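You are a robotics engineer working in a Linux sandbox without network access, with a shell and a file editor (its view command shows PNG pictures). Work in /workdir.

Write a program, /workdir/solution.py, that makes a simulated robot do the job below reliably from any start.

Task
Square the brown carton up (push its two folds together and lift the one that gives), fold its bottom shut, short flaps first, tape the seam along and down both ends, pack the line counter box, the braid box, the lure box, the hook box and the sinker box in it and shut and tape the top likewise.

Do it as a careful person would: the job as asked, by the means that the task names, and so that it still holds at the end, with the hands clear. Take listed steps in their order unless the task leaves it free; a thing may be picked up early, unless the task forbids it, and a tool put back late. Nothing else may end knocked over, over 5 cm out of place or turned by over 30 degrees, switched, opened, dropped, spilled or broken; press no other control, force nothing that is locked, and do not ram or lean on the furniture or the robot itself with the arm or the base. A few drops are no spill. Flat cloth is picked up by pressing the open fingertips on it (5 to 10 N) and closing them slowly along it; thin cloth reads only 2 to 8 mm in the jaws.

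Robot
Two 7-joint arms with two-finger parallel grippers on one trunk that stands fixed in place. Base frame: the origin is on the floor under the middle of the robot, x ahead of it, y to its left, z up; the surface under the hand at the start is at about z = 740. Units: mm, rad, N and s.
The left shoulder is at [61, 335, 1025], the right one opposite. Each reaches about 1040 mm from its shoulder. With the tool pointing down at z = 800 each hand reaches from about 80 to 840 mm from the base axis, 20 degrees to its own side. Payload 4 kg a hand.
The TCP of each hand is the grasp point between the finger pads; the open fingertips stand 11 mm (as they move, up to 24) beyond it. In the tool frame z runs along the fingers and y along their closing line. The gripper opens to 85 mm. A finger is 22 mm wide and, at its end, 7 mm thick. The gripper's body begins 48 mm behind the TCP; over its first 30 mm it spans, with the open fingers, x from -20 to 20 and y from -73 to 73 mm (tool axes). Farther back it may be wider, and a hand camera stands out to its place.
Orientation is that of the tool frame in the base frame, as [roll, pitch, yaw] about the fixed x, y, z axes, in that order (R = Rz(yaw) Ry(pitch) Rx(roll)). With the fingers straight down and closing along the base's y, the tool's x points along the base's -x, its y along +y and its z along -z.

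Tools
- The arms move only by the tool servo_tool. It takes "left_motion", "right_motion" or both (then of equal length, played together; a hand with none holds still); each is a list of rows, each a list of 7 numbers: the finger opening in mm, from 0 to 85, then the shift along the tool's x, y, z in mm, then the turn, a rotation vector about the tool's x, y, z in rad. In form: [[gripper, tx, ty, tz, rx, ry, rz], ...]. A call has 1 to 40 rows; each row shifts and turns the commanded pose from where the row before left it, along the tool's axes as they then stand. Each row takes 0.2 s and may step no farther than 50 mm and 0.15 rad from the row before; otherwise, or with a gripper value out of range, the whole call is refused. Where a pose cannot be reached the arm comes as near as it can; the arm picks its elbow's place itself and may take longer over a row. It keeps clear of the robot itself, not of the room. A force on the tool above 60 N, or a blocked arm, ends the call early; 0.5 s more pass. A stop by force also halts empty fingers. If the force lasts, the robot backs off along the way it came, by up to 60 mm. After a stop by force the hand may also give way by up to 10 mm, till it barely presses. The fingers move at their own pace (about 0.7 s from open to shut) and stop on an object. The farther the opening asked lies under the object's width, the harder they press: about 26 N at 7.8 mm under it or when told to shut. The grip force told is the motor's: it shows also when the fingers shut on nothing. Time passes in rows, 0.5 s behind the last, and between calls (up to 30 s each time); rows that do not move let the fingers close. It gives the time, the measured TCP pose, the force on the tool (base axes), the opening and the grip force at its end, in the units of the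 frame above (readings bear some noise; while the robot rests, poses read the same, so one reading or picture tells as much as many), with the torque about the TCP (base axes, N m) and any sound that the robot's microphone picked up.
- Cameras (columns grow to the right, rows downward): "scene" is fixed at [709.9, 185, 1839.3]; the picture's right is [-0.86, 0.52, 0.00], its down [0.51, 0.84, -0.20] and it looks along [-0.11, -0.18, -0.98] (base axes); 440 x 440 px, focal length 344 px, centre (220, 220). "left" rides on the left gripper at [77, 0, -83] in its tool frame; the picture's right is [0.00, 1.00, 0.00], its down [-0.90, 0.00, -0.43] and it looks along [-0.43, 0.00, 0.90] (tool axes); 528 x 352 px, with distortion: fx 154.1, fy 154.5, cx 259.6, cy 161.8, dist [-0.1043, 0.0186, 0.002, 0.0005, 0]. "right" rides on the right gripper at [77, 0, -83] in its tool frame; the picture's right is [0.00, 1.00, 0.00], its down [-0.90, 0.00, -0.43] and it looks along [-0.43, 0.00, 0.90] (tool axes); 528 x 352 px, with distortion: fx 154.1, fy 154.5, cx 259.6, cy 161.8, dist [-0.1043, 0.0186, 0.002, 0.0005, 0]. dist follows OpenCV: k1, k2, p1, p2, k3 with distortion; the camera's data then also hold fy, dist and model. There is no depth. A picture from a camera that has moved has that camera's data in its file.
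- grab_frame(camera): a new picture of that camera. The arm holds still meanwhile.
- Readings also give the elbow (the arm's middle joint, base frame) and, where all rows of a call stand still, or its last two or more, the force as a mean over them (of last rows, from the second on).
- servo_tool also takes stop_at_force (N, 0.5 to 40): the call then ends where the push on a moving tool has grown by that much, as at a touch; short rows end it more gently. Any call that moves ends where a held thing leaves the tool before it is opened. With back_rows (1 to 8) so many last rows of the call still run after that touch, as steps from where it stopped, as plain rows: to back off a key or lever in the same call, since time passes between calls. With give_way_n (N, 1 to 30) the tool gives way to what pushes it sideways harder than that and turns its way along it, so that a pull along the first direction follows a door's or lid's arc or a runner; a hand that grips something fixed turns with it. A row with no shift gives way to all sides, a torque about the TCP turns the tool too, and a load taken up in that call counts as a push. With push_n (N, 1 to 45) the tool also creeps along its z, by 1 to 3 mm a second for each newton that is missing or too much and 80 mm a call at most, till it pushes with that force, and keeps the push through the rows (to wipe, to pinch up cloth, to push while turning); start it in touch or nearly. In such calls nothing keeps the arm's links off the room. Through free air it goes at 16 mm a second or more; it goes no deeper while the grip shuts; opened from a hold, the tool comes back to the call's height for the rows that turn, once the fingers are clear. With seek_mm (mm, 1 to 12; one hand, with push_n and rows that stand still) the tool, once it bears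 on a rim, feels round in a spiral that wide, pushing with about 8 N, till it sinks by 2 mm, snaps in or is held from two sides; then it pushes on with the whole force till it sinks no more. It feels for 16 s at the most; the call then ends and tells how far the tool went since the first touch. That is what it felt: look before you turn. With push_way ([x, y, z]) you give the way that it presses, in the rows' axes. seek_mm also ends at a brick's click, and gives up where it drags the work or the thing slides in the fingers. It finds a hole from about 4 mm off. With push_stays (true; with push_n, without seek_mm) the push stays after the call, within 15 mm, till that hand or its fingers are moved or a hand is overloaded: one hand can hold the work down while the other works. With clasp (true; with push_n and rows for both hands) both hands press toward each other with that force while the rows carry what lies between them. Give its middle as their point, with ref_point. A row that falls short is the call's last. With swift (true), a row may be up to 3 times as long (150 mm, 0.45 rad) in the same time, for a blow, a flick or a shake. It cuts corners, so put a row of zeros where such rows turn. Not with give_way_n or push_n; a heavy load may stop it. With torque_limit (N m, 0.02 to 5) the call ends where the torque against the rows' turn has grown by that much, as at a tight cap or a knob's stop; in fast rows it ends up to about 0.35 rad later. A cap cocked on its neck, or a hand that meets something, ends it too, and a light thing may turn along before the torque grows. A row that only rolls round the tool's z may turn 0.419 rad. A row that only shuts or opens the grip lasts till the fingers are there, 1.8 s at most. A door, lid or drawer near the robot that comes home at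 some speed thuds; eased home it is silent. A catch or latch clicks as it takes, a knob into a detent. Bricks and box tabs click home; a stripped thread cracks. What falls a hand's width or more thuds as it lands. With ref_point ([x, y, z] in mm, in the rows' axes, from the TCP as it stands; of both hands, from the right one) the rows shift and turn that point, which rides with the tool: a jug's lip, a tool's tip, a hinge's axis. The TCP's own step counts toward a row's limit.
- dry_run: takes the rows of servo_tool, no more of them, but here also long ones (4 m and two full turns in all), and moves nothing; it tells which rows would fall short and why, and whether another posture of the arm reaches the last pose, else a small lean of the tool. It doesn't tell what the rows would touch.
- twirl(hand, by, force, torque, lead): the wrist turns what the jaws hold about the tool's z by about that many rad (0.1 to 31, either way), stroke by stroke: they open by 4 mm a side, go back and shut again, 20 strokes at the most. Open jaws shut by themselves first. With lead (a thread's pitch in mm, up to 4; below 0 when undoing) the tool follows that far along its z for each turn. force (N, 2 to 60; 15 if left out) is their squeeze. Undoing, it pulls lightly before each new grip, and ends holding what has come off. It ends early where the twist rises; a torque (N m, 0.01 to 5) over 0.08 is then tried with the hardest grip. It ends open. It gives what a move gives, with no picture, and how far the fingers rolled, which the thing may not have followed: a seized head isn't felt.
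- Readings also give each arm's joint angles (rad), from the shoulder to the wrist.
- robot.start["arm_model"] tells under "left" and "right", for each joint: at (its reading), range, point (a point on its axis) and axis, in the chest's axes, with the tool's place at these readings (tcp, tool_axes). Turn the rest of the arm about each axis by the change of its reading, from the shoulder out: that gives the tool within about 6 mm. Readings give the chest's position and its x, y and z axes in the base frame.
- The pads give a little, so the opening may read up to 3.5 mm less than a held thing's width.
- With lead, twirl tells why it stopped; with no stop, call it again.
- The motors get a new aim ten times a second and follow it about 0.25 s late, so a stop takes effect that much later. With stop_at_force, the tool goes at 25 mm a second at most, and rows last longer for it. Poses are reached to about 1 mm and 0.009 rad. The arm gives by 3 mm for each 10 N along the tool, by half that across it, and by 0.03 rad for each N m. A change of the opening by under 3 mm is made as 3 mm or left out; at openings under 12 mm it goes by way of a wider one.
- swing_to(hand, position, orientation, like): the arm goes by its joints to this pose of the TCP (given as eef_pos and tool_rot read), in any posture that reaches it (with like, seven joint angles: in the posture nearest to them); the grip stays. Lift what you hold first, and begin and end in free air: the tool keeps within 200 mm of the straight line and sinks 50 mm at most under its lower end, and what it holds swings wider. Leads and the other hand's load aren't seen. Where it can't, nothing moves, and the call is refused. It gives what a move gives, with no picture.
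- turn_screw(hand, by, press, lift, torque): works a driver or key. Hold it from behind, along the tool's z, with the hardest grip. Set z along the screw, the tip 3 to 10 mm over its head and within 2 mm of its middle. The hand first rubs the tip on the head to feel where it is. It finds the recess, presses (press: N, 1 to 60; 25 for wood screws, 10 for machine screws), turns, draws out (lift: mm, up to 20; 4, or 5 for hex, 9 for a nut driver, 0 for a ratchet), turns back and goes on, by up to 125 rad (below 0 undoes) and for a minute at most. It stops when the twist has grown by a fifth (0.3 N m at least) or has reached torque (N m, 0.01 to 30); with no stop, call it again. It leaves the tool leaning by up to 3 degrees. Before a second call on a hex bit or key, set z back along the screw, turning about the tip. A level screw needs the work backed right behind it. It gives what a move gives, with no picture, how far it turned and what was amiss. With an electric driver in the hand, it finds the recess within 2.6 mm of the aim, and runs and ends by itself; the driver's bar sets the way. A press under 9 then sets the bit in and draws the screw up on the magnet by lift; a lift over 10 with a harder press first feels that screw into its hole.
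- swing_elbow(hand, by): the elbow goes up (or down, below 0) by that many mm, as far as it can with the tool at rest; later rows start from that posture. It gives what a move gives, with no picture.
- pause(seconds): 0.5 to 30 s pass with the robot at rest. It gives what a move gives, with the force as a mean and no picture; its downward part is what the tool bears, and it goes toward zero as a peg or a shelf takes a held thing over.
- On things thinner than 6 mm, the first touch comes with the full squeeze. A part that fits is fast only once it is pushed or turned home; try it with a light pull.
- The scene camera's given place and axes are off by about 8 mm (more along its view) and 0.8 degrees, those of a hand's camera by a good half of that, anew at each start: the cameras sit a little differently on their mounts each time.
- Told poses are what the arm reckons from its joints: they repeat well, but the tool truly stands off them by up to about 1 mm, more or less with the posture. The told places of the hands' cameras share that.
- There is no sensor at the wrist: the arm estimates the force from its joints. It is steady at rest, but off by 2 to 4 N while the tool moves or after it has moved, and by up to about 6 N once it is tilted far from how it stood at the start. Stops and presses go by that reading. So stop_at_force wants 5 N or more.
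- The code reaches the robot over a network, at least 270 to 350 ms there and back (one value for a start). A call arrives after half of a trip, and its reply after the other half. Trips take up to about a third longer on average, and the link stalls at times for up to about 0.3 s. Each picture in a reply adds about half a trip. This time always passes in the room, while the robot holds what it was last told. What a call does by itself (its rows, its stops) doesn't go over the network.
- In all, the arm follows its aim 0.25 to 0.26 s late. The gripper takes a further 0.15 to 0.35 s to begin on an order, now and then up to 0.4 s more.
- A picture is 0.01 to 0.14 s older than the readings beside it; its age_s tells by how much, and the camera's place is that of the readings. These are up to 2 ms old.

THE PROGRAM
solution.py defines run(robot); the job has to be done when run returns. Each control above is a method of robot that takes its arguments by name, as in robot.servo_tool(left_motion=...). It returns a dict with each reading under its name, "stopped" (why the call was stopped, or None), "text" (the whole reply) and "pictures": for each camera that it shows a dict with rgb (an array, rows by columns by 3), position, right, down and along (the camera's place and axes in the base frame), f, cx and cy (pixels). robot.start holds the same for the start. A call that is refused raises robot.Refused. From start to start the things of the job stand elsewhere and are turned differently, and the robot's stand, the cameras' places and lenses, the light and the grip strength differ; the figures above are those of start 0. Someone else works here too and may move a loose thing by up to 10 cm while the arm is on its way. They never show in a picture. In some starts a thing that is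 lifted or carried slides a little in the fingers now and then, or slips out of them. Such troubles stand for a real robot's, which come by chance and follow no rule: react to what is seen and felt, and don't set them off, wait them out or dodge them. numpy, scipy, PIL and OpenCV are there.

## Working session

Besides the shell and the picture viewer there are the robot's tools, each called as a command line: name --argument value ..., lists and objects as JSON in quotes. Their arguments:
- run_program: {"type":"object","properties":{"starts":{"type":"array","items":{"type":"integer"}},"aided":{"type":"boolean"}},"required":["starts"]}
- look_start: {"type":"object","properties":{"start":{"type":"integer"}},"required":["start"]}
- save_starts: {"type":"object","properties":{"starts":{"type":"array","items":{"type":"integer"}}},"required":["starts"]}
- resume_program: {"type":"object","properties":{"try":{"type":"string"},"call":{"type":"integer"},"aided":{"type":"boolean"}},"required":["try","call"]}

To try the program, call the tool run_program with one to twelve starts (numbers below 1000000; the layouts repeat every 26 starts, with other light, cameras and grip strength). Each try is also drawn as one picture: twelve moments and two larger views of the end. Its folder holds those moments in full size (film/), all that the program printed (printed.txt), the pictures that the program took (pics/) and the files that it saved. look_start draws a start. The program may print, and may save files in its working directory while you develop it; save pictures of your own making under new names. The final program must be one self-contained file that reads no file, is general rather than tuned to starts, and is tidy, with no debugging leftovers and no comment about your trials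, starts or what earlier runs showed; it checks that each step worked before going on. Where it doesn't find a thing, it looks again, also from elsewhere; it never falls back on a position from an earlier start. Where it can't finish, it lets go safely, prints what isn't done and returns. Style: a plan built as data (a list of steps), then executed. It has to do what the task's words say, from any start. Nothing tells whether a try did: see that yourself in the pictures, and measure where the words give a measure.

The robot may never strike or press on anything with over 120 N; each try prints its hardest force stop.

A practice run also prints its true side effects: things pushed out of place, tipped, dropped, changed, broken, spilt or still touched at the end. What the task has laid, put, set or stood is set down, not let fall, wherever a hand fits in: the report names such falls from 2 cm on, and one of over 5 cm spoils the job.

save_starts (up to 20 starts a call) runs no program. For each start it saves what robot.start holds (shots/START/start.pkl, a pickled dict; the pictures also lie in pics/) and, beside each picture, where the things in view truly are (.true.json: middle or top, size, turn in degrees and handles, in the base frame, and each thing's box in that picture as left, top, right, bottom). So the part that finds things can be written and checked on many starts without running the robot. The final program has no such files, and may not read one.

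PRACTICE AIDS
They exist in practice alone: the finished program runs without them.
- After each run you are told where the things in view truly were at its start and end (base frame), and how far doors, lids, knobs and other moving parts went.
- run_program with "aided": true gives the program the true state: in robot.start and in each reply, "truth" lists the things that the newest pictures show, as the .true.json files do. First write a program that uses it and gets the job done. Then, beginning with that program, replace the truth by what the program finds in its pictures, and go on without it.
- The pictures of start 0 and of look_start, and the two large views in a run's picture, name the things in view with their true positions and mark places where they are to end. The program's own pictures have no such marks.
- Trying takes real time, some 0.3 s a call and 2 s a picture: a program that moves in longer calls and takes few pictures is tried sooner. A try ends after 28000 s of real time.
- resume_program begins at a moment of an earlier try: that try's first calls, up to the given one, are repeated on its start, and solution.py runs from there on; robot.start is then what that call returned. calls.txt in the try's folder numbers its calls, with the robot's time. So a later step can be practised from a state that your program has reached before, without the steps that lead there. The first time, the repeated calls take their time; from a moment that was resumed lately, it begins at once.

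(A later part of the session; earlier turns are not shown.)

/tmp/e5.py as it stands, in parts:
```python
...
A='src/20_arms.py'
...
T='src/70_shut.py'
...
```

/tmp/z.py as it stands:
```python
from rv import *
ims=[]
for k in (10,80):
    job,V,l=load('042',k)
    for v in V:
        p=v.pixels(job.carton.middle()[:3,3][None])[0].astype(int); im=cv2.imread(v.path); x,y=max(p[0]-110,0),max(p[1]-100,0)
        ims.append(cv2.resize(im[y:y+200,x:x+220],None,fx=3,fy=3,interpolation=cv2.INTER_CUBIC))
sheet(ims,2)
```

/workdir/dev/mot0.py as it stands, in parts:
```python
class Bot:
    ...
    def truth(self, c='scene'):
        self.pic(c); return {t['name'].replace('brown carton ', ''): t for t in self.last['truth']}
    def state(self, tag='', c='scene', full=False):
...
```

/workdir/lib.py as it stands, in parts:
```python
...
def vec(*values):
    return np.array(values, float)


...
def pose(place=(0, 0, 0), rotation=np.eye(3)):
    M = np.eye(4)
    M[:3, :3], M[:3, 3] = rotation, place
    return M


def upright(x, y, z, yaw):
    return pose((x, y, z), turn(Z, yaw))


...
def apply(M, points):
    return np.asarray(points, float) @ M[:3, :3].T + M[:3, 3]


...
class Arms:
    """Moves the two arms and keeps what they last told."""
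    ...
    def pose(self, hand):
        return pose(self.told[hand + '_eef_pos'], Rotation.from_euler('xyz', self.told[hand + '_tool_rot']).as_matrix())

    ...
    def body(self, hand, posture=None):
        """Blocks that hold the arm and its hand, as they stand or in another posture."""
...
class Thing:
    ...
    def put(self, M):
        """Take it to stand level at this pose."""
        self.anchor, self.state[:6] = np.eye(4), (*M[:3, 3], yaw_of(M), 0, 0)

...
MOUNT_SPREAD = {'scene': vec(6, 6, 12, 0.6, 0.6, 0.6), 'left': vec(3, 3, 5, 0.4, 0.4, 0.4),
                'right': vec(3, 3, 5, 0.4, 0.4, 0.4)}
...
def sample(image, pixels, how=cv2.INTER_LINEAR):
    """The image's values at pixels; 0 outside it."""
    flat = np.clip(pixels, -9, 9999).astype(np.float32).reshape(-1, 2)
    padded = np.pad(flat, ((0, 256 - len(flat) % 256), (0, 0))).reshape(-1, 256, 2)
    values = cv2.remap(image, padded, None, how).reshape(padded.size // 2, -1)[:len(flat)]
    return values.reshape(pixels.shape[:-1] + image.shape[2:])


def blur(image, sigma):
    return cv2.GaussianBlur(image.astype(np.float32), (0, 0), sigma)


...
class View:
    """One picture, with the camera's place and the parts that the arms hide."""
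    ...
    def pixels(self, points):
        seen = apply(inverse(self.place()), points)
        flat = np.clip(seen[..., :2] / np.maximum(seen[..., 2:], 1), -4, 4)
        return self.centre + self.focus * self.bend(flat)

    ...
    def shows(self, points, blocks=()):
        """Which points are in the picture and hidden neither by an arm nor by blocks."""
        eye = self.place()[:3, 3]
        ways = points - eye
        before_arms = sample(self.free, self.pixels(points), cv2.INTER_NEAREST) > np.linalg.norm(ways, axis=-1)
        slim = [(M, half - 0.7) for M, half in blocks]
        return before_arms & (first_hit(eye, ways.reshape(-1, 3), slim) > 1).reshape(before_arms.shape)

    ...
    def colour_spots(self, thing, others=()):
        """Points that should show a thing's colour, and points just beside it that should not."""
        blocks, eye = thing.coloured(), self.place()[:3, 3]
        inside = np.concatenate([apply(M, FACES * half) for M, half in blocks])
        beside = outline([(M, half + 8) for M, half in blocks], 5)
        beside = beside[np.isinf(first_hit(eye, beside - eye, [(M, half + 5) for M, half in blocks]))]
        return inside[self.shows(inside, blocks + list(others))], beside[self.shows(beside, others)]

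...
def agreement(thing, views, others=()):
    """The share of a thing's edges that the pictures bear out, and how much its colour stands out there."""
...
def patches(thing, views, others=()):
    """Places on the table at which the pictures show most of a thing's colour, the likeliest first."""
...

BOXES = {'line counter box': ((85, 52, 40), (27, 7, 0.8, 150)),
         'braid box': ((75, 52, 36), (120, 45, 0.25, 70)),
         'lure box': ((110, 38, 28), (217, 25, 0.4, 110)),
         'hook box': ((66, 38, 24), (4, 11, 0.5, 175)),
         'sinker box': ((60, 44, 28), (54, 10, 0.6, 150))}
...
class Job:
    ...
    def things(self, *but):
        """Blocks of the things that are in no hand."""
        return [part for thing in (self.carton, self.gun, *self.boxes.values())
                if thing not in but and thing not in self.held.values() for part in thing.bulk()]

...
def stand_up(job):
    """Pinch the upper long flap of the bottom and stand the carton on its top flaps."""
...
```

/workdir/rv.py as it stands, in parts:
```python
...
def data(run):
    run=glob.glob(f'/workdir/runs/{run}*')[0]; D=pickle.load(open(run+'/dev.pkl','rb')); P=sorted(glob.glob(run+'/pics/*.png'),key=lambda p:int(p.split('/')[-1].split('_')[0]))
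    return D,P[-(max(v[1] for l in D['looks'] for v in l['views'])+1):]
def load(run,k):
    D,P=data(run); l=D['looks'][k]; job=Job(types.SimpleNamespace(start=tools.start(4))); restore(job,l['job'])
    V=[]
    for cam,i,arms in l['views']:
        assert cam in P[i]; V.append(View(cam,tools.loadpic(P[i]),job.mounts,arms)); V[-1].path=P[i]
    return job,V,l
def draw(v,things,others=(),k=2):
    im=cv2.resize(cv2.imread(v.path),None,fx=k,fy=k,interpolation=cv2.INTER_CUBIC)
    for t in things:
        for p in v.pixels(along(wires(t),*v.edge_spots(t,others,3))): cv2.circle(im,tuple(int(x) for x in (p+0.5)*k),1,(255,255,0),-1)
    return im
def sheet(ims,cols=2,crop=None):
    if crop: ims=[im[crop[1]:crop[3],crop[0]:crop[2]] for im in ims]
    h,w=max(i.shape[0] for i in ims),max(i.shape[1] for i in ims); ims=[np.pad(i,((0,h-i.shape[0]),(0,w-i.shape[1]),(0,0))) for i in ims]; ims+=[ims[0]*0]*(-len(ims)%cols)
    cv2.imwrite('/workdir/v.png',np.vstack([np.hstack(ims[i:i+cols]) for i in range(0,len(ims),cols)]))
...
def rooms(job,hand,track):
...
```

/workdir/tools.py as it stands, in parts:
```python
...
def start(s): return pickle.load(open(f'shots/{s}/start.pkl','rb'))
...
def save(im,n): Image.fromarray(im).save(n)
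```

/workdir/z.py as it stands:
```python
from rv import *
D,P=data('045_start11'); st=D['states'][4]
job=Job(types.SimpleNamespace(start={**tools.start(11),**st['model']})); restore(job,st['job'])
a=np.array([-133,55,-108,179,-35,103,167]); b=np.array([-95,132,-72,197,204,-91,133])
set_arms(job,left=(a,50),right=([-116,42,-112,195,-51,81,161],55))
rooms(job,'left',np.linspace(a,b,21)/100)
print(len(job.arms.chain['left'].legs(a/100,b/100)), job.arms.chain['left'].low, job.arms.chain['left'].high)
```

```bash
cd /workdir && cat >> z.py <<'E'
class R:
    Refused=type('Refused',(Exception,),{})
    def swing_to(s,**k): print('swing',np.round(k['position']),np.round(100*np.array(k['like']))); rooms(job,'left',np.linspace(a/100,k['like'],21)); raise SystemExit
    def dry_run(s,**k): return {'text':''}
    def servo_tool(s,**k): print('servo'); raise SystemExit
job.robot=job.arms.robot=R()
stand_up(job)
E
python z.py | tail -2; cat fake.py | head -80
```

```text
swing [511. 205. 896.] [-125.  201. -152.  196.   61.   55.  292.]
[ 476.  356. 1036.] 126 arm-room; [ 475.  356. 1020.] 142 arm-room; [ 474.  354. 1004.] 161 arm-room; [474. 351. 990.] 154 hand-things; [473. 346. 976.] 144 hand-things; [474. 341. 963.] 134 hand-things; [474. 335. 951.] 124 hand-things; [475. 327. 939.] 114 hand-things; [475. 319. 929.] 105 hand-things; [477. 311. 920.] 96 hand-things; [478. 301. 912.] 88 hand-things; [480. 291. 905.] 79 hand-things; [482. 281. 899.] 71 hand-things; [485. 271. 895.] 63 hand-things; [488. 260. 892.] 55 hand-things; [491. 250. 890.] 47 hand-things; [494. 240. 889.] 41 hand-things; [498. 230. 889.] 35 hand-things; [502. 221. 890.] 29 hand-things; [507. 213. 893.] 26 hand-things; [511. 205. 896.] 26 hand-things; 
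import sys,time,pickle,traceback
import lib, tools
from lib import *
np.set_printoptions(precision=0,suppress=True,linewidth=200)
L=pickle.load(open('layouts.pkl','rb'))
class Refused(Exception): pass
class Fake:
    Refused=Refused
    def __init__(s,n):
        s.start=tools.start(n); s.ch={h:Chain(s.start,h) for h in HANDS}; s.q={h:np.array(s.start[h+'_joint angles']) for h in HANDS}; s.g=dict.fromkeys(HANDS,85.); s.notes={}; s.n=0; s.sw=0
        s.M={h:s.ch[h].forward(s.q[h])[0] for h in HANDS}; s.job=None
    def reply(s,text=''):
        r=dict(stopped=None,text=text)
        for h in HANDS:
            M=s.M[h]; g=s.g[h]
            if g==0 and h=='left' and (s.job.held.get(h) is s.job.gun or (M[2,3]<790 and np.linalg.norm(M[:3,3]-s.job.gun.place()[:3,3])<200 and M[2,2]>-0.8)): g=22.4
            if g==0 and h=='left' and s.step==4: g=3.6
            if g in (48,34,40) : g+=3.2
            r.update({h+'_eef_pos':M[:3,3].copy(),h+'_tool_rot':Rotation.from_matrix(M[:3,:3]).as_euler('xyz'),h+'_joint angles':s.q[h],h+'_force':[0,0,0],h+'_grip_width':g})
        return r
    def low(s,key,v):
        who=[x for x in traceback.extract_stack() if x.filename.endswith('lib.py') and x.name not in ('go','move','grip','travel','glide','swing','wait','roll','squeeze')][-1]
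        k=(s.step,who.name,key); s.notes[k]=min(v,s.notes.get(k,999))
    def check(s,h):
        j=s.job
        if j.gun_home is None: return
        M,P,_=s.ch[h].forward(s.q[h]); hp=apply(s.M[h],hand_points(s.g[h])); arm=np.vstack([np.linspace(P[2],P[3],4),np.linspace(P[3],P[5],7)])
        busy=[t for t in j.boxes.values() if np.linalg.norm(t.place()[:3,3]-M[:3,3])<60 and s.step>8]+([j.gun] if np.linalg.norm(j.gun.place()[:3,3]-M[:3,3])<230 and M[2,2]>-0.8 else [])
        B=j.things(j.carton,*busy,*j.packed)+j.obstacles()[2:3]
        v=distances(hp,B).min()
        if v<2: s.low(h[0]+' hand-thing',v)
        if hp[:,2].min()<741: s.low(h[0]+' table',hp[:,2].min()-740)
        v=min(distances(arm,j.obstacles()).min()-48,distances(hp[-80:],j.things() if not j.carton.lying and not 8<=s.step<=8 else B).min()+5)
        if v<2: s.low(h[0]+' arm-thing',v)
        o=HANDS[1-HANDS.index(h)]; Po=s.ch[o].forward(s.q[o])[1]; Mo=s.M[o]
        OB=[rod(Po[1],Po[3],48),rod(Po[3],Po[5],42),block(Mo,(-38,38),(-38,38),(-345,-80)),block(Mo,(-56,99),(-22,22),(-116,-80)),block(Mo,(-18,18),(-65,65),(-85,-20))]
        pts=np.vstack([hp,apply(s.M[h],outline(j.arms.load[h],4))])
        v=min(distances(pts,OB).min(),distances(arm,OB).min()-45)
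        if v<6: s.low('arm-arm',v)
        if v<-3 and len(sys.argv)<3: print('   arm-arm',h,M[:3,3],100*s.q[h],100*s.q[o],distances(pts,OB).min(),distances(arm,OB).argmin(),[distances(arm,[b]).min().round() for b in OB])
    def play(s,k,real):
        s.n+=1; q=dict(s.q); M=dict(s.M); n=len(next(v for a,v in k.items() if a.endswith('_motion')))
        for i in range(n):
            for h in HANDS:
                if h+'_motion' in k:
                    r=k[h+'_motion'][i]; N=M[h]@pose(r[1:4],from_rotvec(r[4:]))
                    if real: assert np.linalg.norm(r[1:4])<=50.01 and np.linalg.norm(r[4:])<=0.1501
                    t=s.ch[h].follow([M[h],N],q[h])
                    if t is None:
                        if real: s.low(h[0]+' REACH',s.ch[h].spare_reach(N))
                        return 'would fall short: row out of reach'
                    q[h],M[h]=t[-1],N
                    if real:
                        s.q[h],s.M[h],s.g[h]=q[h],N,r[0]
                        if i%3==0 or i==n-1: s.check(h)
        return 'heard: snap'
    def servo_tool(s,**k): return s.reply(s.play(k,True))
    def dry_run(s,**k): return dict(text=s.play(k,False))
    def pause(s,seconds): return s.reply()
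    def swing_to(s,hand,position,orientation,like):
        ch=s.ch[hand]; P=np.array([ch.forward(q)[0][:3,3] for q in np.linspace(s.q[hand],like,15)]); a,b=P[0],P[-1]; t=np.clip((P-a)@(b-a)/((b-a)@(b-a)+1e-6),0,1)
        if np.linalg.norm(P-a-t[:,None]*(b-a),axis=1).max()>200 or P[:,2].min()<min(a[2],b[2])-50: raise Refused('x')
        s.sw+=1; s.q[hand]=np.array(like); s.M[hand]=pose(position,Rotation.from_euler('xyz',orientation).as_matrix()); return s.reply()
def sight_carton(job,views,unknown):
    return True
Job.take=lambda job,*c:[0,0]; Job.sight_carton=sight_carton; Job.sight=lambda *a:True
Job.glimpse=lambda *a: None; lib.see_inside=lambda *a: True
lib.tape_shows=lambda *a:1
LOGS=[]; _pw=lib.packing_way
def pw(job,box,*a):
    w=_pw(job,box,*a)
    if w is None: LOGS.append('NONE')
    else:
        H=inverse(job.carton.middle())@w[3]; LOGS.append('%s%.0f/%.0f'%(w[0][0],np.degrees(np.arcsin(H[2,1])),np.degrees(np.arcsin(w[2][0,2]))))
    return w
lib.packing_way=pw
_travel=Arms.travel
def travel(a,hand,path,later=(),**k):
    try: _travel(a,hand,path,later,**k)
    except Trouble:
```

```bash
cd /workdir && cat > z.py <<'E'
from rv import *
D,P=data('045_start21')
V=[]
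for k in range(6): job,v,l=load('045_start21',k); V+=v
job,v,l=load('045_start21',6)
for x in V: x.mounts=job.mounts
b=job.boxes['line counter box']; print(b.state, job.gun.state,[ (n,x.state[:4]) for n,x in job.boxes.items()], job.mounts)
print(patches(b,V,job.things(b)), patches(b,v,job.things(b)))
b.put(upright(712,-216,760,-172)); print(agreement(b,V,job.things(b)), agreement(b,v,job.things(b)))
for x in V+v:
    ins,_=x.colour_spots(b,job.things(b))
    if len(ins): 
        px=x.pixels(ins); print(x.camera,len(ins),np.median(sample(x.hue,px)),np.median(sample(x.vivid,px)),np.median(sample(x.rgb,px),axis=0))
sheet([draw(x,[b],k=1) for x in V[:3]+V[-2:]+v[:1]],3)
E
python z.py
```

```text
[625.6 -82.8 760.   56.3   0.    0. ] [1130.4   49.7  769.   304.2    0.     0. ] [('line counter box', array([625.6, -82.8, 760. ,  56.3])), ('braid box', array([ 527.2, -150.1,  758. ,   23.8])), ('lure box', array([412.4, -72. , 754. , 134.3])), ('hook box', array([ 656.6, -125. ,  752. ,  119.4])), ('sinker box', array([475.8, -24.9, 754. ,  47.3]))] {'scene': array([-2.5, -2. ,  5.1,  0.9,  0.1, -0.1]), 'left': array([ 1.7,  3.4, -0.8,  0.2,  0.1, -0.3]), 'right': array([ 6.8, -1.2,  8.4, -0.6, -0.2, -0.3])}
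[[588. 110.]
 [648. 134.]
 [690.   2.]
 [696. 278.]
 [738. 272.]] [[744. 260.]
 [756. 110.]
 [690.  20.]
 [702. 152.]
 [642. 128.]]
(np.float64(0.6630547343880785), np.float64(0.2486415617378611)) (np.float64(0.5619227324981249), np.float64(0.29189275206528353))
scene 27 28.838661 1.1754838 [173.1  80.7  39.9]
left 27 13.660771 0.33869013 [117.9  88.7  82. ]
right 24 27.872925 1.2093594 [211.9 106.8  37. ]
left 24 18.755783 0.3732884 [101.5  71.3  60.7]
left 18 25.209995 0.27537012 [175.  143.  123.9]
right 27 24.302874 0.9311098 [112.4  60.   34.9]
right 2 23.951603 0.9007269 [88.1 48.5 31.2]
scene 27 28.698696 1.1746233 [173.3  82.   39.6]
left 27 13.632081 0.30733925 [122.   89.2  83.5]
right 24 27.715792 1.2388413 [198.7  98.6  35.9]
```

View /workdir/v.png

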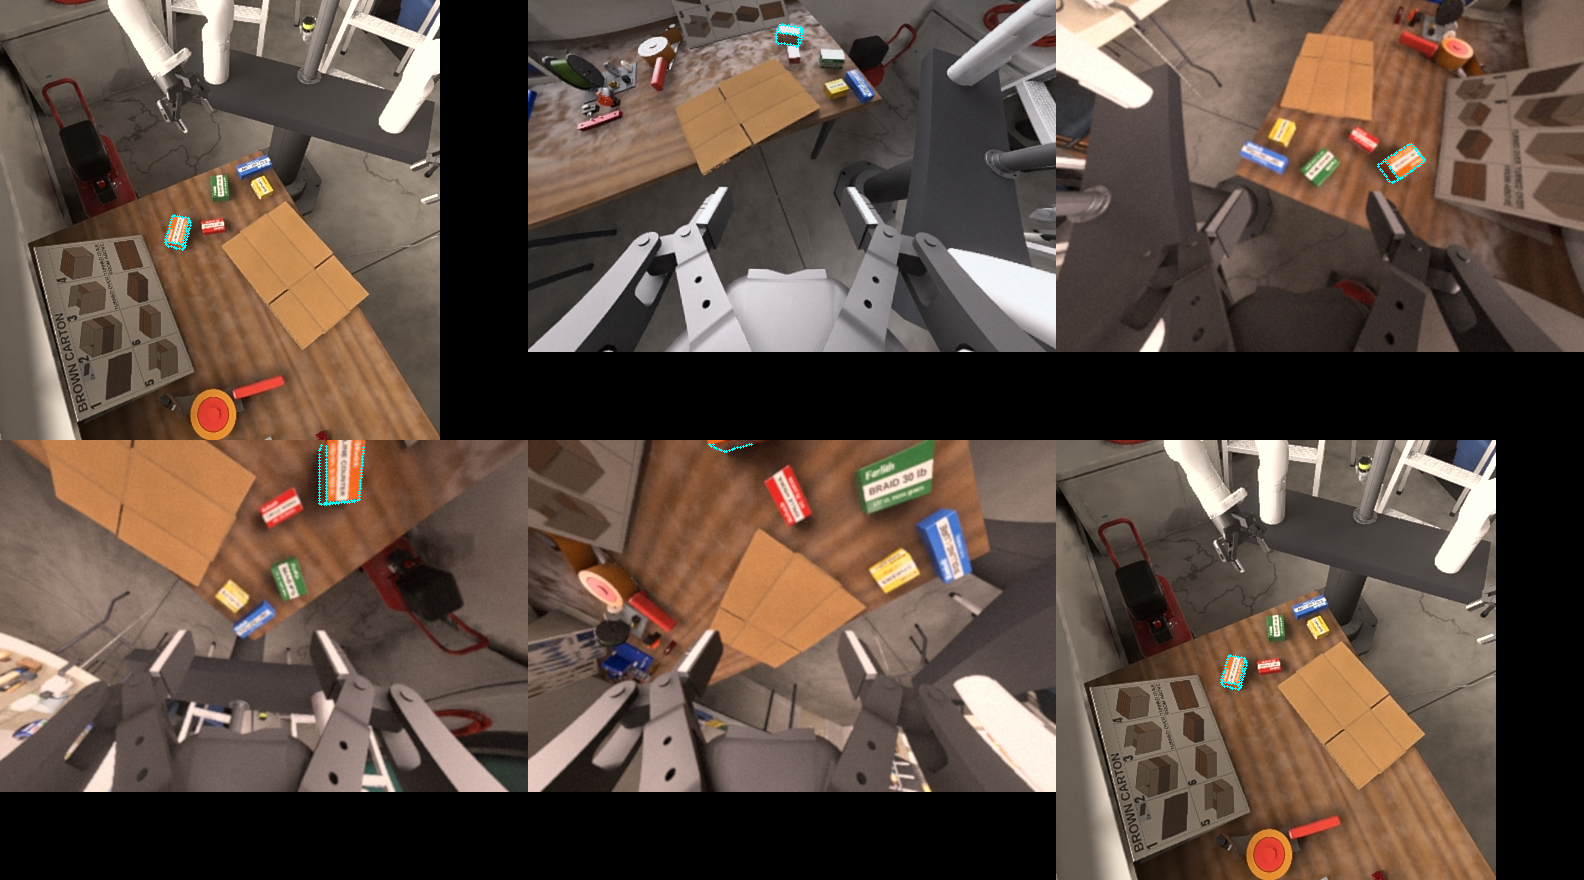

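```bash
cd /workdir && cat t_see.py; cat tools.py | head -40; ls shots | wc -l; nproc
```

```text
import sys,time,pickle,types
from lib import *
import tools
np.set_printoptions(precision=1,suppress=True,linewidth=200)
def draw(v,things,sc=3,others=()):
    im=cv2.resize(np.clip(v.rgb,0,255).astype(np.uint8),None,fx=sc,fy=sc,interpolation=cv2.INTER_CUBIC); allp=[]
    m=cv2.resize((v.free<9000).astype(np.uint8),None,fx=sc,fy=sc,interpolation=0); im[(cv2.dilate(m,np.ones((3,3)))-m)>0]=(255,0,255)
    for t in things:
        p=(v.pixels(along(wires(t),*v.edge_spots(t,others)))+0.5)*sc-0.5; allp.append(p)
        for q in p: cv2.circle(im,tuple((q*16).astype(int)),16,(0,255,255),-1,cv2.LINE_AA,4)
    p=np.concatenate(allp)
    if len(p)==0: return im[:10,:10]
    a=np.maximum(p.min(0)-25,0).astype(int); b=(p.max(0)+25).astype(int)
    return im[a[1]:b[1],a[0]:b[0]]
def sheet(ims,cols,name='v/a.png',size=None):
    if size: ims=[cv2.resize(i,None,fx=size/max(i.shape),fy=size/max(i.shape),interpolation=cv2.INTER_AREA) for i in ims]
    H=max(i.shape[0] for i in ims);W=max(i.shape[1] for i in ims)
    ims=[np.pad(i,((0,H-i.shape[0]),(0,W-i.shape[1]),(0,0))) for i in ims]
    while len(ims)%cols: ims.append(ims[0]*0)
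    tools.save(np.vstack([np.hstack(ims[i:i+cols]) for i in range(0,len(ims),cols)]),name)
B={'line counter box':((85,52,40),(27,7,0.8,150)),'braid box':((75,52,36),(120,45,0.25,70)),'lure box':((110,38,28),(217,25,0.4,110)),'hook box':((66,38,24),(4,11,0.5,175)),'sinker box':((60,44,28),(54,10,0.6,150))}
if __name__=='__main__':
  L=pickle.load(open('layouts.pkl','rb'))
  for s in map(int,sys.argv[1:]):
    t0=time.time(); st=tools.start(s); T=tools.truth(s); A=Arms(types.SimpleNamespace(start=st),None)
    mounts={c:np.zeros(6) for c in MOUNT_SPREAD}
    V=[View(c,p,mounts,A.body('left')+A.body('right')) for c,p in st['pictures'].items()]
    c=Carton(); 
    l=L[s]; find(c,V); refine([c],V,reaches=(7,5,4,3,2),mounts=mounts); things=[c]; g=Gun(); find(g,V,c.blocks())
    for k,(sz,paint) in B.items():
        b=Box(k,sz,paint); m=find(b,V,c.blocks()+g.bulk()); things.append(b)
    ok=[c]+[t for t in things[1:]+[g] if agreement(t,V)[0]>0.42]; refine(ok,V,mounts=mounts); refine(ok,V,mounts=mounts)
    for t in things[1:]:
        if agreement(t,V)[0]<0.55: find(t,V,c.blocks()+g.bulk())
    if agreement(g,V)[0]<0.55: find(g,V)
    e=lambda b:(np.linalg.norm(b.state[:2]-T[b.name]['centre'][:2]).round(1),round((b.state[3]-T[b.name]['yaw']+90)%180-90)) if b.name in T else (-1,0)
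    ag=lambda t:'%d/%d'%tuple(100*np.array(agreement(t,V)))
    print(s,(apply(c.place(),(-185,0,0))[:2]-l['o']),round(c.state[3]-l['yaw'],1),ag(c),*['| %s %.0f,%d '%(b.name[:2],*e(b))+ag(b) for b in things[1:] if e(b)[0]>6 or agreement(b,V)[0]<0.55],np.mean([e(b)[0] for b in things[1:]]).round(1),'| gun',g.state[[0,1,3]].round(),ag(g),round(time.time()-t0))
    pickle.dump(g.state[[0,1,3]],open(f'/tmp/gun{s}.pkl','wb'))
  sheet([draw(v,things+[g],2) for v in V],3)
import pickle,json,numpy as np,cv2
from PIL import Image
def start(s): return pickle.load(open(f'shots/{s}/start.pkl','rb'))
def truth(s):
    T={}
    for c in ('scene','left','right'):
        for t in json.load(open(f'shots/{s}/pics/000_{c}.true.json'))['things']: T[t['name']]=t
    return T
def loadpic(path):
    p=json.load(open(path[:-4]+'.json')); p['rgb']=np.array(Image.open(path).convert('RGB')); return p
def proj(p,X):
    X=np.asarray(X,float)-np.asarray(p['position'])
    z=X@np.asarray(p['along']); x=X@np.asarray(p['right'])/z; y=X@np.asarray(p['down'])/z
    if 'dist' in p:
        k1,k2,p1,p2,k3=p['dist']; r2=x*x+y*y; g=1+k1*r2+k2*r2*r2+k3*r2**3
        x,y=x*g+2*p1*x*y+p2*(r2+2*x*x), y*g+p1*(r2+2*y*y)+2*p2*x*y
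    return np.stack([p['cx']+p['f']*x,p['cy']+p.get('fy',p['f'])*y],-1)
def ray(p,uv):
    uv=np.asarray(uv,float)
    xd=(uv[...,0]-p['cx'])/p['f']; yd=(uv[...,1]-p['cy'])/p.get('fy',p['f']); x,y=xd,yd
    if 'dist' in p:
        k1,k2,p1,p2,k3=p['dist']
        for _ in range(30):
            r2=x*x+y*y; g=1+k1*r2+k2*r2*r2+k3*r2**3
            x,y=(xd-2*p1*x*y-p2*(r2+2*x*x))/g,(yd-p1*(r2+2*y*y)-2*p2*x*y)/g
    return np.asarray(p['along'])+x[...,None]*np.asarray(p['right'])+y[...,None]*np.asarray(p['down'])
def hit(p,uv,z):
    d=ray(p,uv); o=np.asarray(p['position']); return o+d*((z-o[2])/d[...,2])[...,None]
def rect(p,o,ex,ey,w,h,res):
    u,v=np.meshgrid((np.arange(int(w/res))+.5)*res-w/2,(np.arange(int(h/res))+.5)*res-h/2)
    X=np.asarray(o)+u[...,None]*np.asarray(ex)+v[...,None]*np.asarray(ey)
    m=(proj(p,X)-0.5).astype(np.float32)
    return cv2.remap(p['rgb'],m[...,0],m[...,1],cv2.INTER_CUBIC)
def top(p,c,z,w,h,res):
    # x up, y left
    return rect(p,[c[0],c[1],z],[0,-1,0],[-1,0,0],w,h,res)
def save(im,n): Image.fromarray(im).save(n)
26
2
```

save_starts --starts '[100,101,102,103,104,105,106,107,108,109,110,111,112,113,114,115,116,117,118,119]'

```text
shots/100: start.pkl, pics/000_scene.true.json, pics/000_right.true.json, pics/000_left.true.json
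shots/101: start.pkl, pics/000_scene.true.json, pics/000_right.true.json, pics/000_left.true.json
shots/102: start.pkl, pics/000_scene.true.json, pics/000_right.true.json, pics/000_left.true.json
shots/103: start.pkl, pics/000_scene.true.json, pics/000_right.true.json, pics/000_left.true.json
shots/104: start.pkl, pics/000_scene.true.json, pics/000_right.true.json, pics/000_left.true.json
shots/105: start.pkl, pics/000_scene.true.json, pics/000_right.true.json, pics/000_left.true.json
shots/106: start.pkl, pics/000_scene.true.json, pics/000_right.true.json, pics/000_left.true.json
shots/107: start.pkl, pics/000_scene.true.json, pics/000_right.true.json, pics/000_left.true.json
shots/108: start.pkl, pics/000_scene.true.json, pics/000_right.true.json, pics/000_left.true.json
shots/109: start.pkl, pics/000_scene.true.json, pics/000_right.true.json, pics/000_left.true.json
shots/110: start.pkl, pics/000_scene.true.json, pics/000_right.true.json, pics/000_left.true.json
shots/111: start.pkl, pics/000_scene.true.json, pics/000_right.true.json, pics/000_left.true.json
shots/112: start.pkl, pics/000_scene.true.json, pics/000_right.true.json, pics/000_left.true.json
shots/113: start.pkl, pics/000_scene.true.json, pics/000_right.true.json, pics/000_left.true.json
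shots/114: start.pkl, pics/000_scene.true.json, pics/000_right.true.json, pics/000_left.true.json
shots/115: start.pkl, pics/000_scene.true.json, pics/000_right.true.json, pics/000_left.true.json
shots/116: start.pkl, pics/000_scene.true.json, pics/000_right.true.json, pics/000_left.true.json
shots/117: start.pkl, pics/000_scene.true.json, pics/000_right.true.json, pics/000_left.true.json
shots/118: start.pkl, pics/000_scene.true.json, pics/000_right.true.json, pics/000_left.true.json
shots/119: start.pkl, pics/000_scene.true.json, pics/000_right.true.json, pics/000_left.true.json
```

save_starts --starts '[120,121,122,123,124,125,126,127,128,129,130,131,132,133,134,135,136,137,138,139]'

```text
shots/120: start.pkl, pics/000_scene.true.json, pics/000_right.true.json, pics/000_left.true.json
shots/121: start.pkl, pics/000_scene.true.json, pics/000_right.true.json, pics/000_left.true.json
shots/122: start.pkl, pics/000_scene.true.json, pics/000_right.true.json, pics/000_left.true.json
shots/123: start.pkl, pics/000_scene.true.json, pics/000_right.true.json, pics/000_left.true.json
shots/124: start.pkl, pics/000_scene.true.json, pics/000_right.true.json, pics/000_left.true.json
shots/125: start.pkl, pics/000_scene.true.json, pics/000_right.true.json, pics/000_left.true.json
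shots/126: start.pkl, pics/000_scene.true.json, pics/000_right.true.json, pics/000_left.true.json
shots/127: start.pkl, pics/000_scene.true.json, pics/000_right.true.json, pics/000_left.true.json
shots/128: start.pkl, pics/000_scene.true.json, pics/000_right.true.json, pics/000_left.true.json
shots/129: start.pkl, pics/000_scene.true.json, pics/000_right.true.json, pics/000_left.true.json
shots/130: start.pkl, pics/000_scene.true.json, pics/000_right.true.json, pics/000_left.true.json
shots/131: start.pkl, pics/000_scene.true.json, pics/000_right.true.json, pics/000_left.true.json
shots/132: start.pkl, pics/000_scene.true.json, pics/000_right.true.json, pics/000_left.true.json
shots/133: start.pkl, pics/000_scene.true.json, pics/000_right.true.json, pics/000_left.true.json
shots/134: start.pkl, pics/000_scene.true.json, pics/000_right.true.json, pics/000_left.true.json
shots/135: start.pkl, pics/000_scene.true.json, pics/000_right.true.json, pics/000_left.true.json
shots/136: start.pkl, pics/000_scene.true.json, pics/000_right.true.json, pics/000_left.true.json
shots/137: start.pkl, pics/000_scene.true.json, pics/000_right.true.json, pics/000_left.true.json
shots/138: start.pkl, pics/000_scene.true.json, pics/000_right.true.json, pics/000_left.true.json
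shots/139: start.pkl, pics/000_scene.true.json, pics/000_right.true.json, pics/000_left.true.json
```

save_starts --starts '[140,141,142,143,144,145,146,147,148,149,150,151,152,153,154,155]'

```text
shots/140: start.pkl, pics/000_scene.true.json, pics/000_right.true.json, pics/000_left.true.json
shots/141: start.pkl, pics/000_scene.true.json, pics/000_right.true.json, pics/000_left.true.json
shots/142: start.pkl, pics/000_scene.true.json, pics/000_right.true.json, pics/000_left.true.json
shots/143: start.pkl, pics/000_scene.true.json, pics/000_right.true.json, pics/000_left.true.json
shots/144: start.pkl, pics/000_scene.true.json, pics/000_right.true.json, pics/000_left.true.json
shots/145: start.pkl, pics/000_scene.true.json, pics/000_right.true.json, pics/000_left.true.json
shots/146: start.pkl, pics/000_scene.true.json, pics/000_right.true.json, pics/000_left.true.json
shots/147: start.pkl, pics/000_scene.true.json, pics/000_right.true.json, pics/000_left.true.json
shots/148: start.pkl, pics/000_scene.true.json, pics/000_right.true.json, pics/000_left.true.json
shots/149: start.pkl, pics/000_scene.true.json, pics/000_right.true.json, pics/000_left.true.json
shots/150: start.pkl, pics/000_scene.true.json, pics/000_right.true.json, pics/000_left.true.json
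shots/151: start.pkl, pics/000_scene.true.json, pics/000_right.true.json, pics/000_left.true.json
shots/152: start.pkl, pics/000_scene.true.json, pics/000_right.true.json, pics/000_left.true.json
shots/153: start.pkl, pics/000_scene.true.json, pics/000_right.true.json, pics/000_left.true.json
shots/154: start.pkl, pics/000_scene.true.json, pics/000_right.true.json, pics/000_left.true.json
shots/155: start.pkl, pics/000_scene.true.json, pics/000_right.true.json, pics/000_left.true.json
```

```bash
cd /workdir && cat > z.py <<'E'
import tools,cv2,numpy as np
S=list(range(26))+list(range(100,156))
ims=[]
for s in S[10:]:
    im=cv2.resize(tools.start(s)['pictures']['scene']['rgb'],(150,150),interpolation=cv2.INTER_AREA).copy(); cv2.putText(im,str(s),(2,12),0,0.4,(255,255,0)); ims.append(im)
tools.save(np.vstack([np.hstack(ims[i:i+12]) for i in range(0,72,12)]),'v.png')
E
python z.py
```

```text
(no output)
```

View /workdir/v.png

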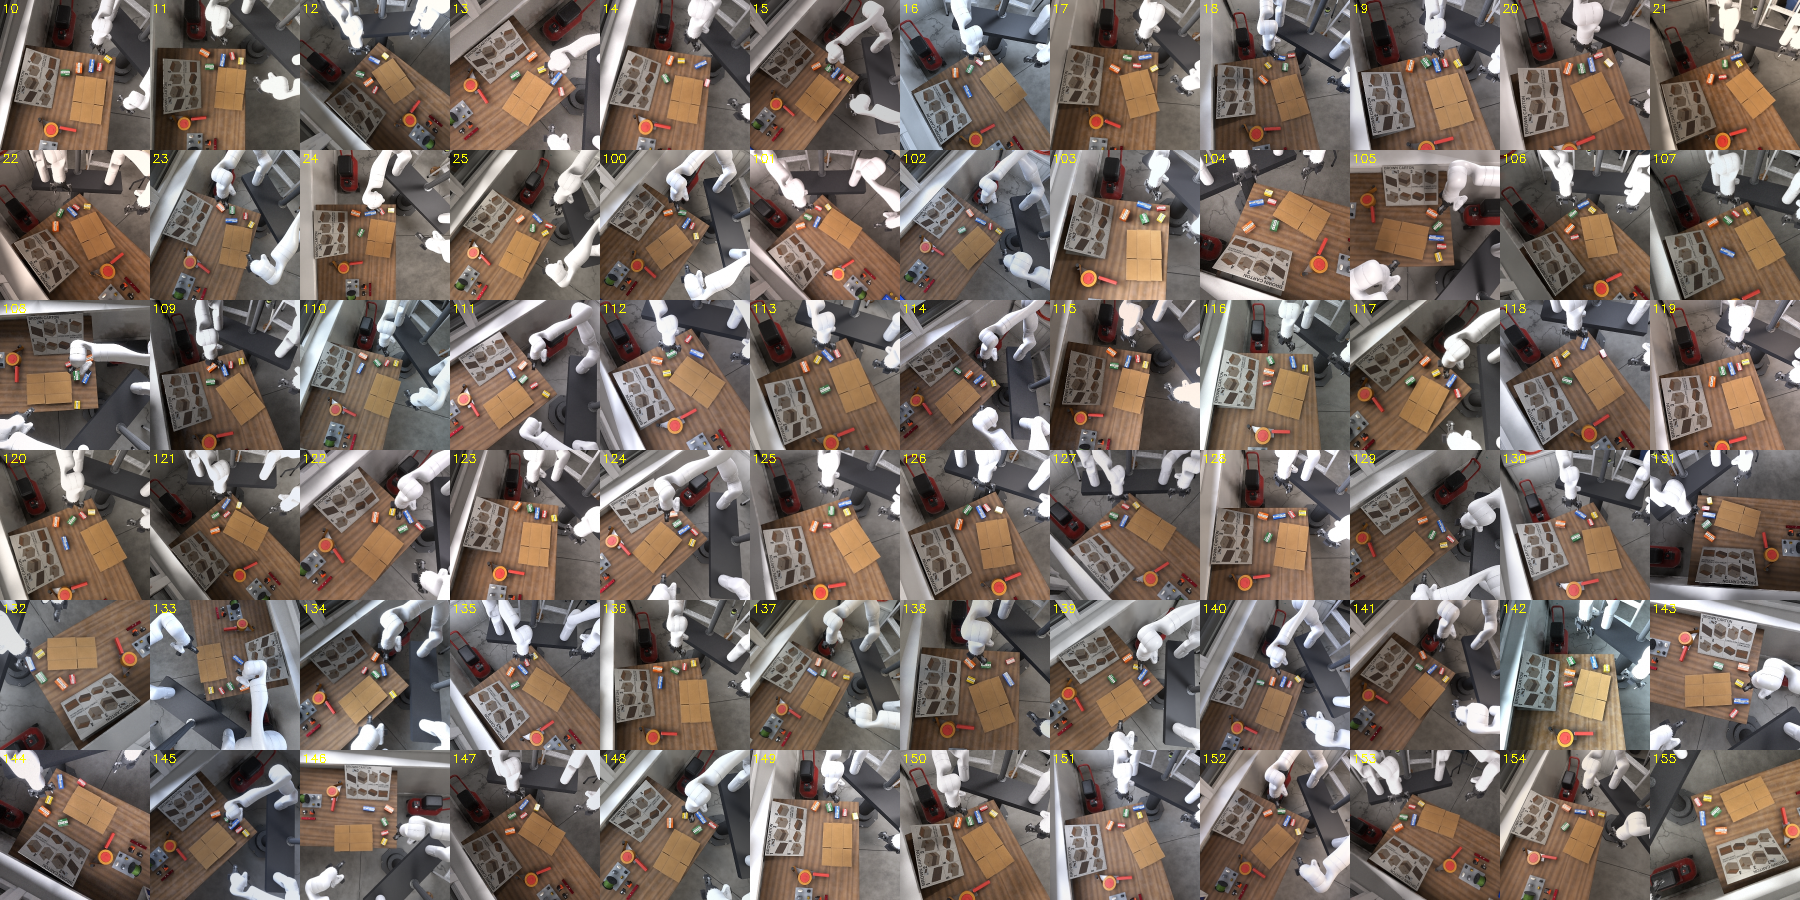

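```bash
cd /workdir && cat > t_col.py <<'E'
import types,pickle,tools
from lib import *
np.set_printoptions(precision=2,suppress=True,linewidth=200)
L=pickle.load(open('layouts.pkl','rb'))
S=list(range(26))+list(range(100,156))
def cast(rgb):
    logs=np.log(blur(rgb,1.5)+10).reshape(-1,3)[::7]; logs=logs[(logs.max(1)<np.log(250))&(logs.min(1)>np.log(35))]
    tint=logs-logs.mean(1,keepdims=True); c=np.zeros(3)
    for r in (0.15,0.12,0.1,0.08,0.06,0.06):
        w=np.exp(-((tint-c)**2).sum(1)/r**2); c=w@tint/w.sum()
    return c
out={}
for s in S:
    st=tools.start(s); T=tools.truth(s); A=Arms(types.SimpleNamespace(start=st),None); mounts={c:np.zeros(6) for c in MOUNT_SPREAD}
    for cam,p in st['pictures'].items():
        v=View(cam,p,mounts,A.body('left')+A.body('right')); c=cast(p['rgb']); out.setdefault(('cast',cam),[]).append(c)
        items={n:(upright(*T[n]['centre'],T[n]['yaw']),vec(*BOXES[n][0])/2) for n in BOXES if n in T}
        l=L[s%26]; C=upright(*l['o'],750,l['yaw']); items['carton']=(C@pose((185,0,0)),vec(150,100,2)); items['wood']=(C@pose((430,0,-10)),vec(30,100,1))
        for n,(M,h) in items.items():
            g=np.array([(a,b,1) for a in np.linspace(-.85,.85,12) for b in np.linspace(-.85,.85,12)]); P=apply(M,g*h); ok=v.shows(P)
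            if ok.mean()<.9: continue
            col=sample(blur(v.rgb,0.6),v.pixels(P[ok])); lg=np.log(col+10); viv=np.ptp(lg-c,axis=1)
            if n in BOXES: lg=lg[viv>=np.percentile(viv,70)]
            lg=np.median(lg,0); r=[]
            for x in (lg,lg-c): r+=[np.degrees(np.arctan2(3**.5*(x[1]-x[2]),2*x[0]-x[1]-x[2])),np.ptp(x),np.exp(x.max())-10]
            if n=='lure box': r[0]%=360; r[3]%=360
            out.setdefault((n,cam=='scene'),[]).append(r)
for k,v in sorted(out.items(),key=str):
    v=np.array(v); q=np.percentile(v,(1,10,50,90,99),axis=0)
    if k[0]=='cast': print(k,q[[0,2,4]].ravel())
    else: print(k[0][:6],'S' if k[1] else 'H',len(v),'hue',q[:,0].round(),q[:,3].round(),'viv',q[[0,2,4],1],q[[0,2,4],4],'br',q[[0,2,4],5].round())
E
python t_col.py
```

```text
braid  H 127 hue [-178. -116.  128.  158.  177.] [-177. -160.  136.  165.  178.] viv [0.   0.27 0.59] [0.03 0.25 0.63] br [104. 175. 274.]
braid  S 73 hue [ 25.  36. 117. 137. 144.] [ 28.  40. 127. 142. 148.] viv [0.18 0.39 0.61] [0.23 0.38 0.63] br [ 83. 118. 169.]
carton H 25 hue [33. 35. 36. 37. 38.] [36. 37. 37. 38. 38.] viv [0.47 0.61 0.75] [0.5  0.57 0.62] br [152. 186. 222.]
carton S 82 hue [32. 34. 35. 38. 40.] [34. 36. 37. 38. 38.] viv [0.48 0.64 0.81] [0.51 0.6  0.65] br [129. 165. 239.]
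('cast', 'left') [-0.03 -0.02 -0.09  0.04 -0.   -0.03  0.08  0.01  0.03]
('cast', 'right') [-0.04 -0.02 -0.11  0.03 -0.01 -0.03  0.12  0.01  0.05]
('cast', 'scene') [-0.07 -0.02 -0.09  0.03 -0.01 -0.03  0.1   0.01  0.06]
hook b H 138 hue [-95.  -5.   3.   9.  22.] [-155.   -8.    1.    5.   18.] viv [0.01 0.82 1.21] [0.08 0.74 1.15] br [127. 206. 261.]
hook b S 73 hue [-4.  1.  4. 12. 20.] [-3.  0.  3. 10. 19.] viv [0.39 0.78 1.14] [0.31 0.74 1.08] br [111. 169. 224.]
line c H 124 hue [-169.  -77.   23.   34.  135.] [-167. -153.   19.   32.   41.] viv [0.   0.23 1.51] [0.04 0.18 1.41] br [115. 229. 276.]
line c S 73 hue [16. 21. 28. 33. 37.] [17. 21. 29. 34. 38.] viv [0.42 1.11 1.7 ] [0.41 1.05 1.65] br [147. 203. 243.]
lure b H 145 hue [191. 209. 213. 221. 231.] [197. 207. 212. 218. 225.] viv [0.01 0.72 1.22] [0.07 0.79 1.24] br [149. 231. 272.]
lure b S 63 hue [134. 210. 216. 221. 225.] [137. 209. 215. 220. 223.] viv [0.35 0.8  1.1 ] [0.38 0.86 1.12] br [144. 207. 246.]
sinker H 155 hue [20. 48. 54. 57. 66.] [-145.   50.   56.   59.   70.] viv [0.01 0.96 1.63] [0.1  0.92 1.58] br [119. 221. 270.]
sinker S 72 hue [38. 47. 52. 55. 59.] [40. 50. 54. 58. 61.] viv [0.28 0.92 1.34] [0.24 0.85 1.3 ] br [120. 207. 251.]
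wood H 5 hue [25. 26. 27. 30. 30.] [27. 28. 30. 31. 31.] viv [0.29 0.43 0.5 ] [0.35 0.37 0.43] br [123. 147. 150.]
wood S 82 hue [20. 24. 28. 31. 34.] [22. 26. 29. 31. 33.] viv [0.27 0.46 0.66] [0.28 0.41 0.49] br [ 83. 124. 191.]
```

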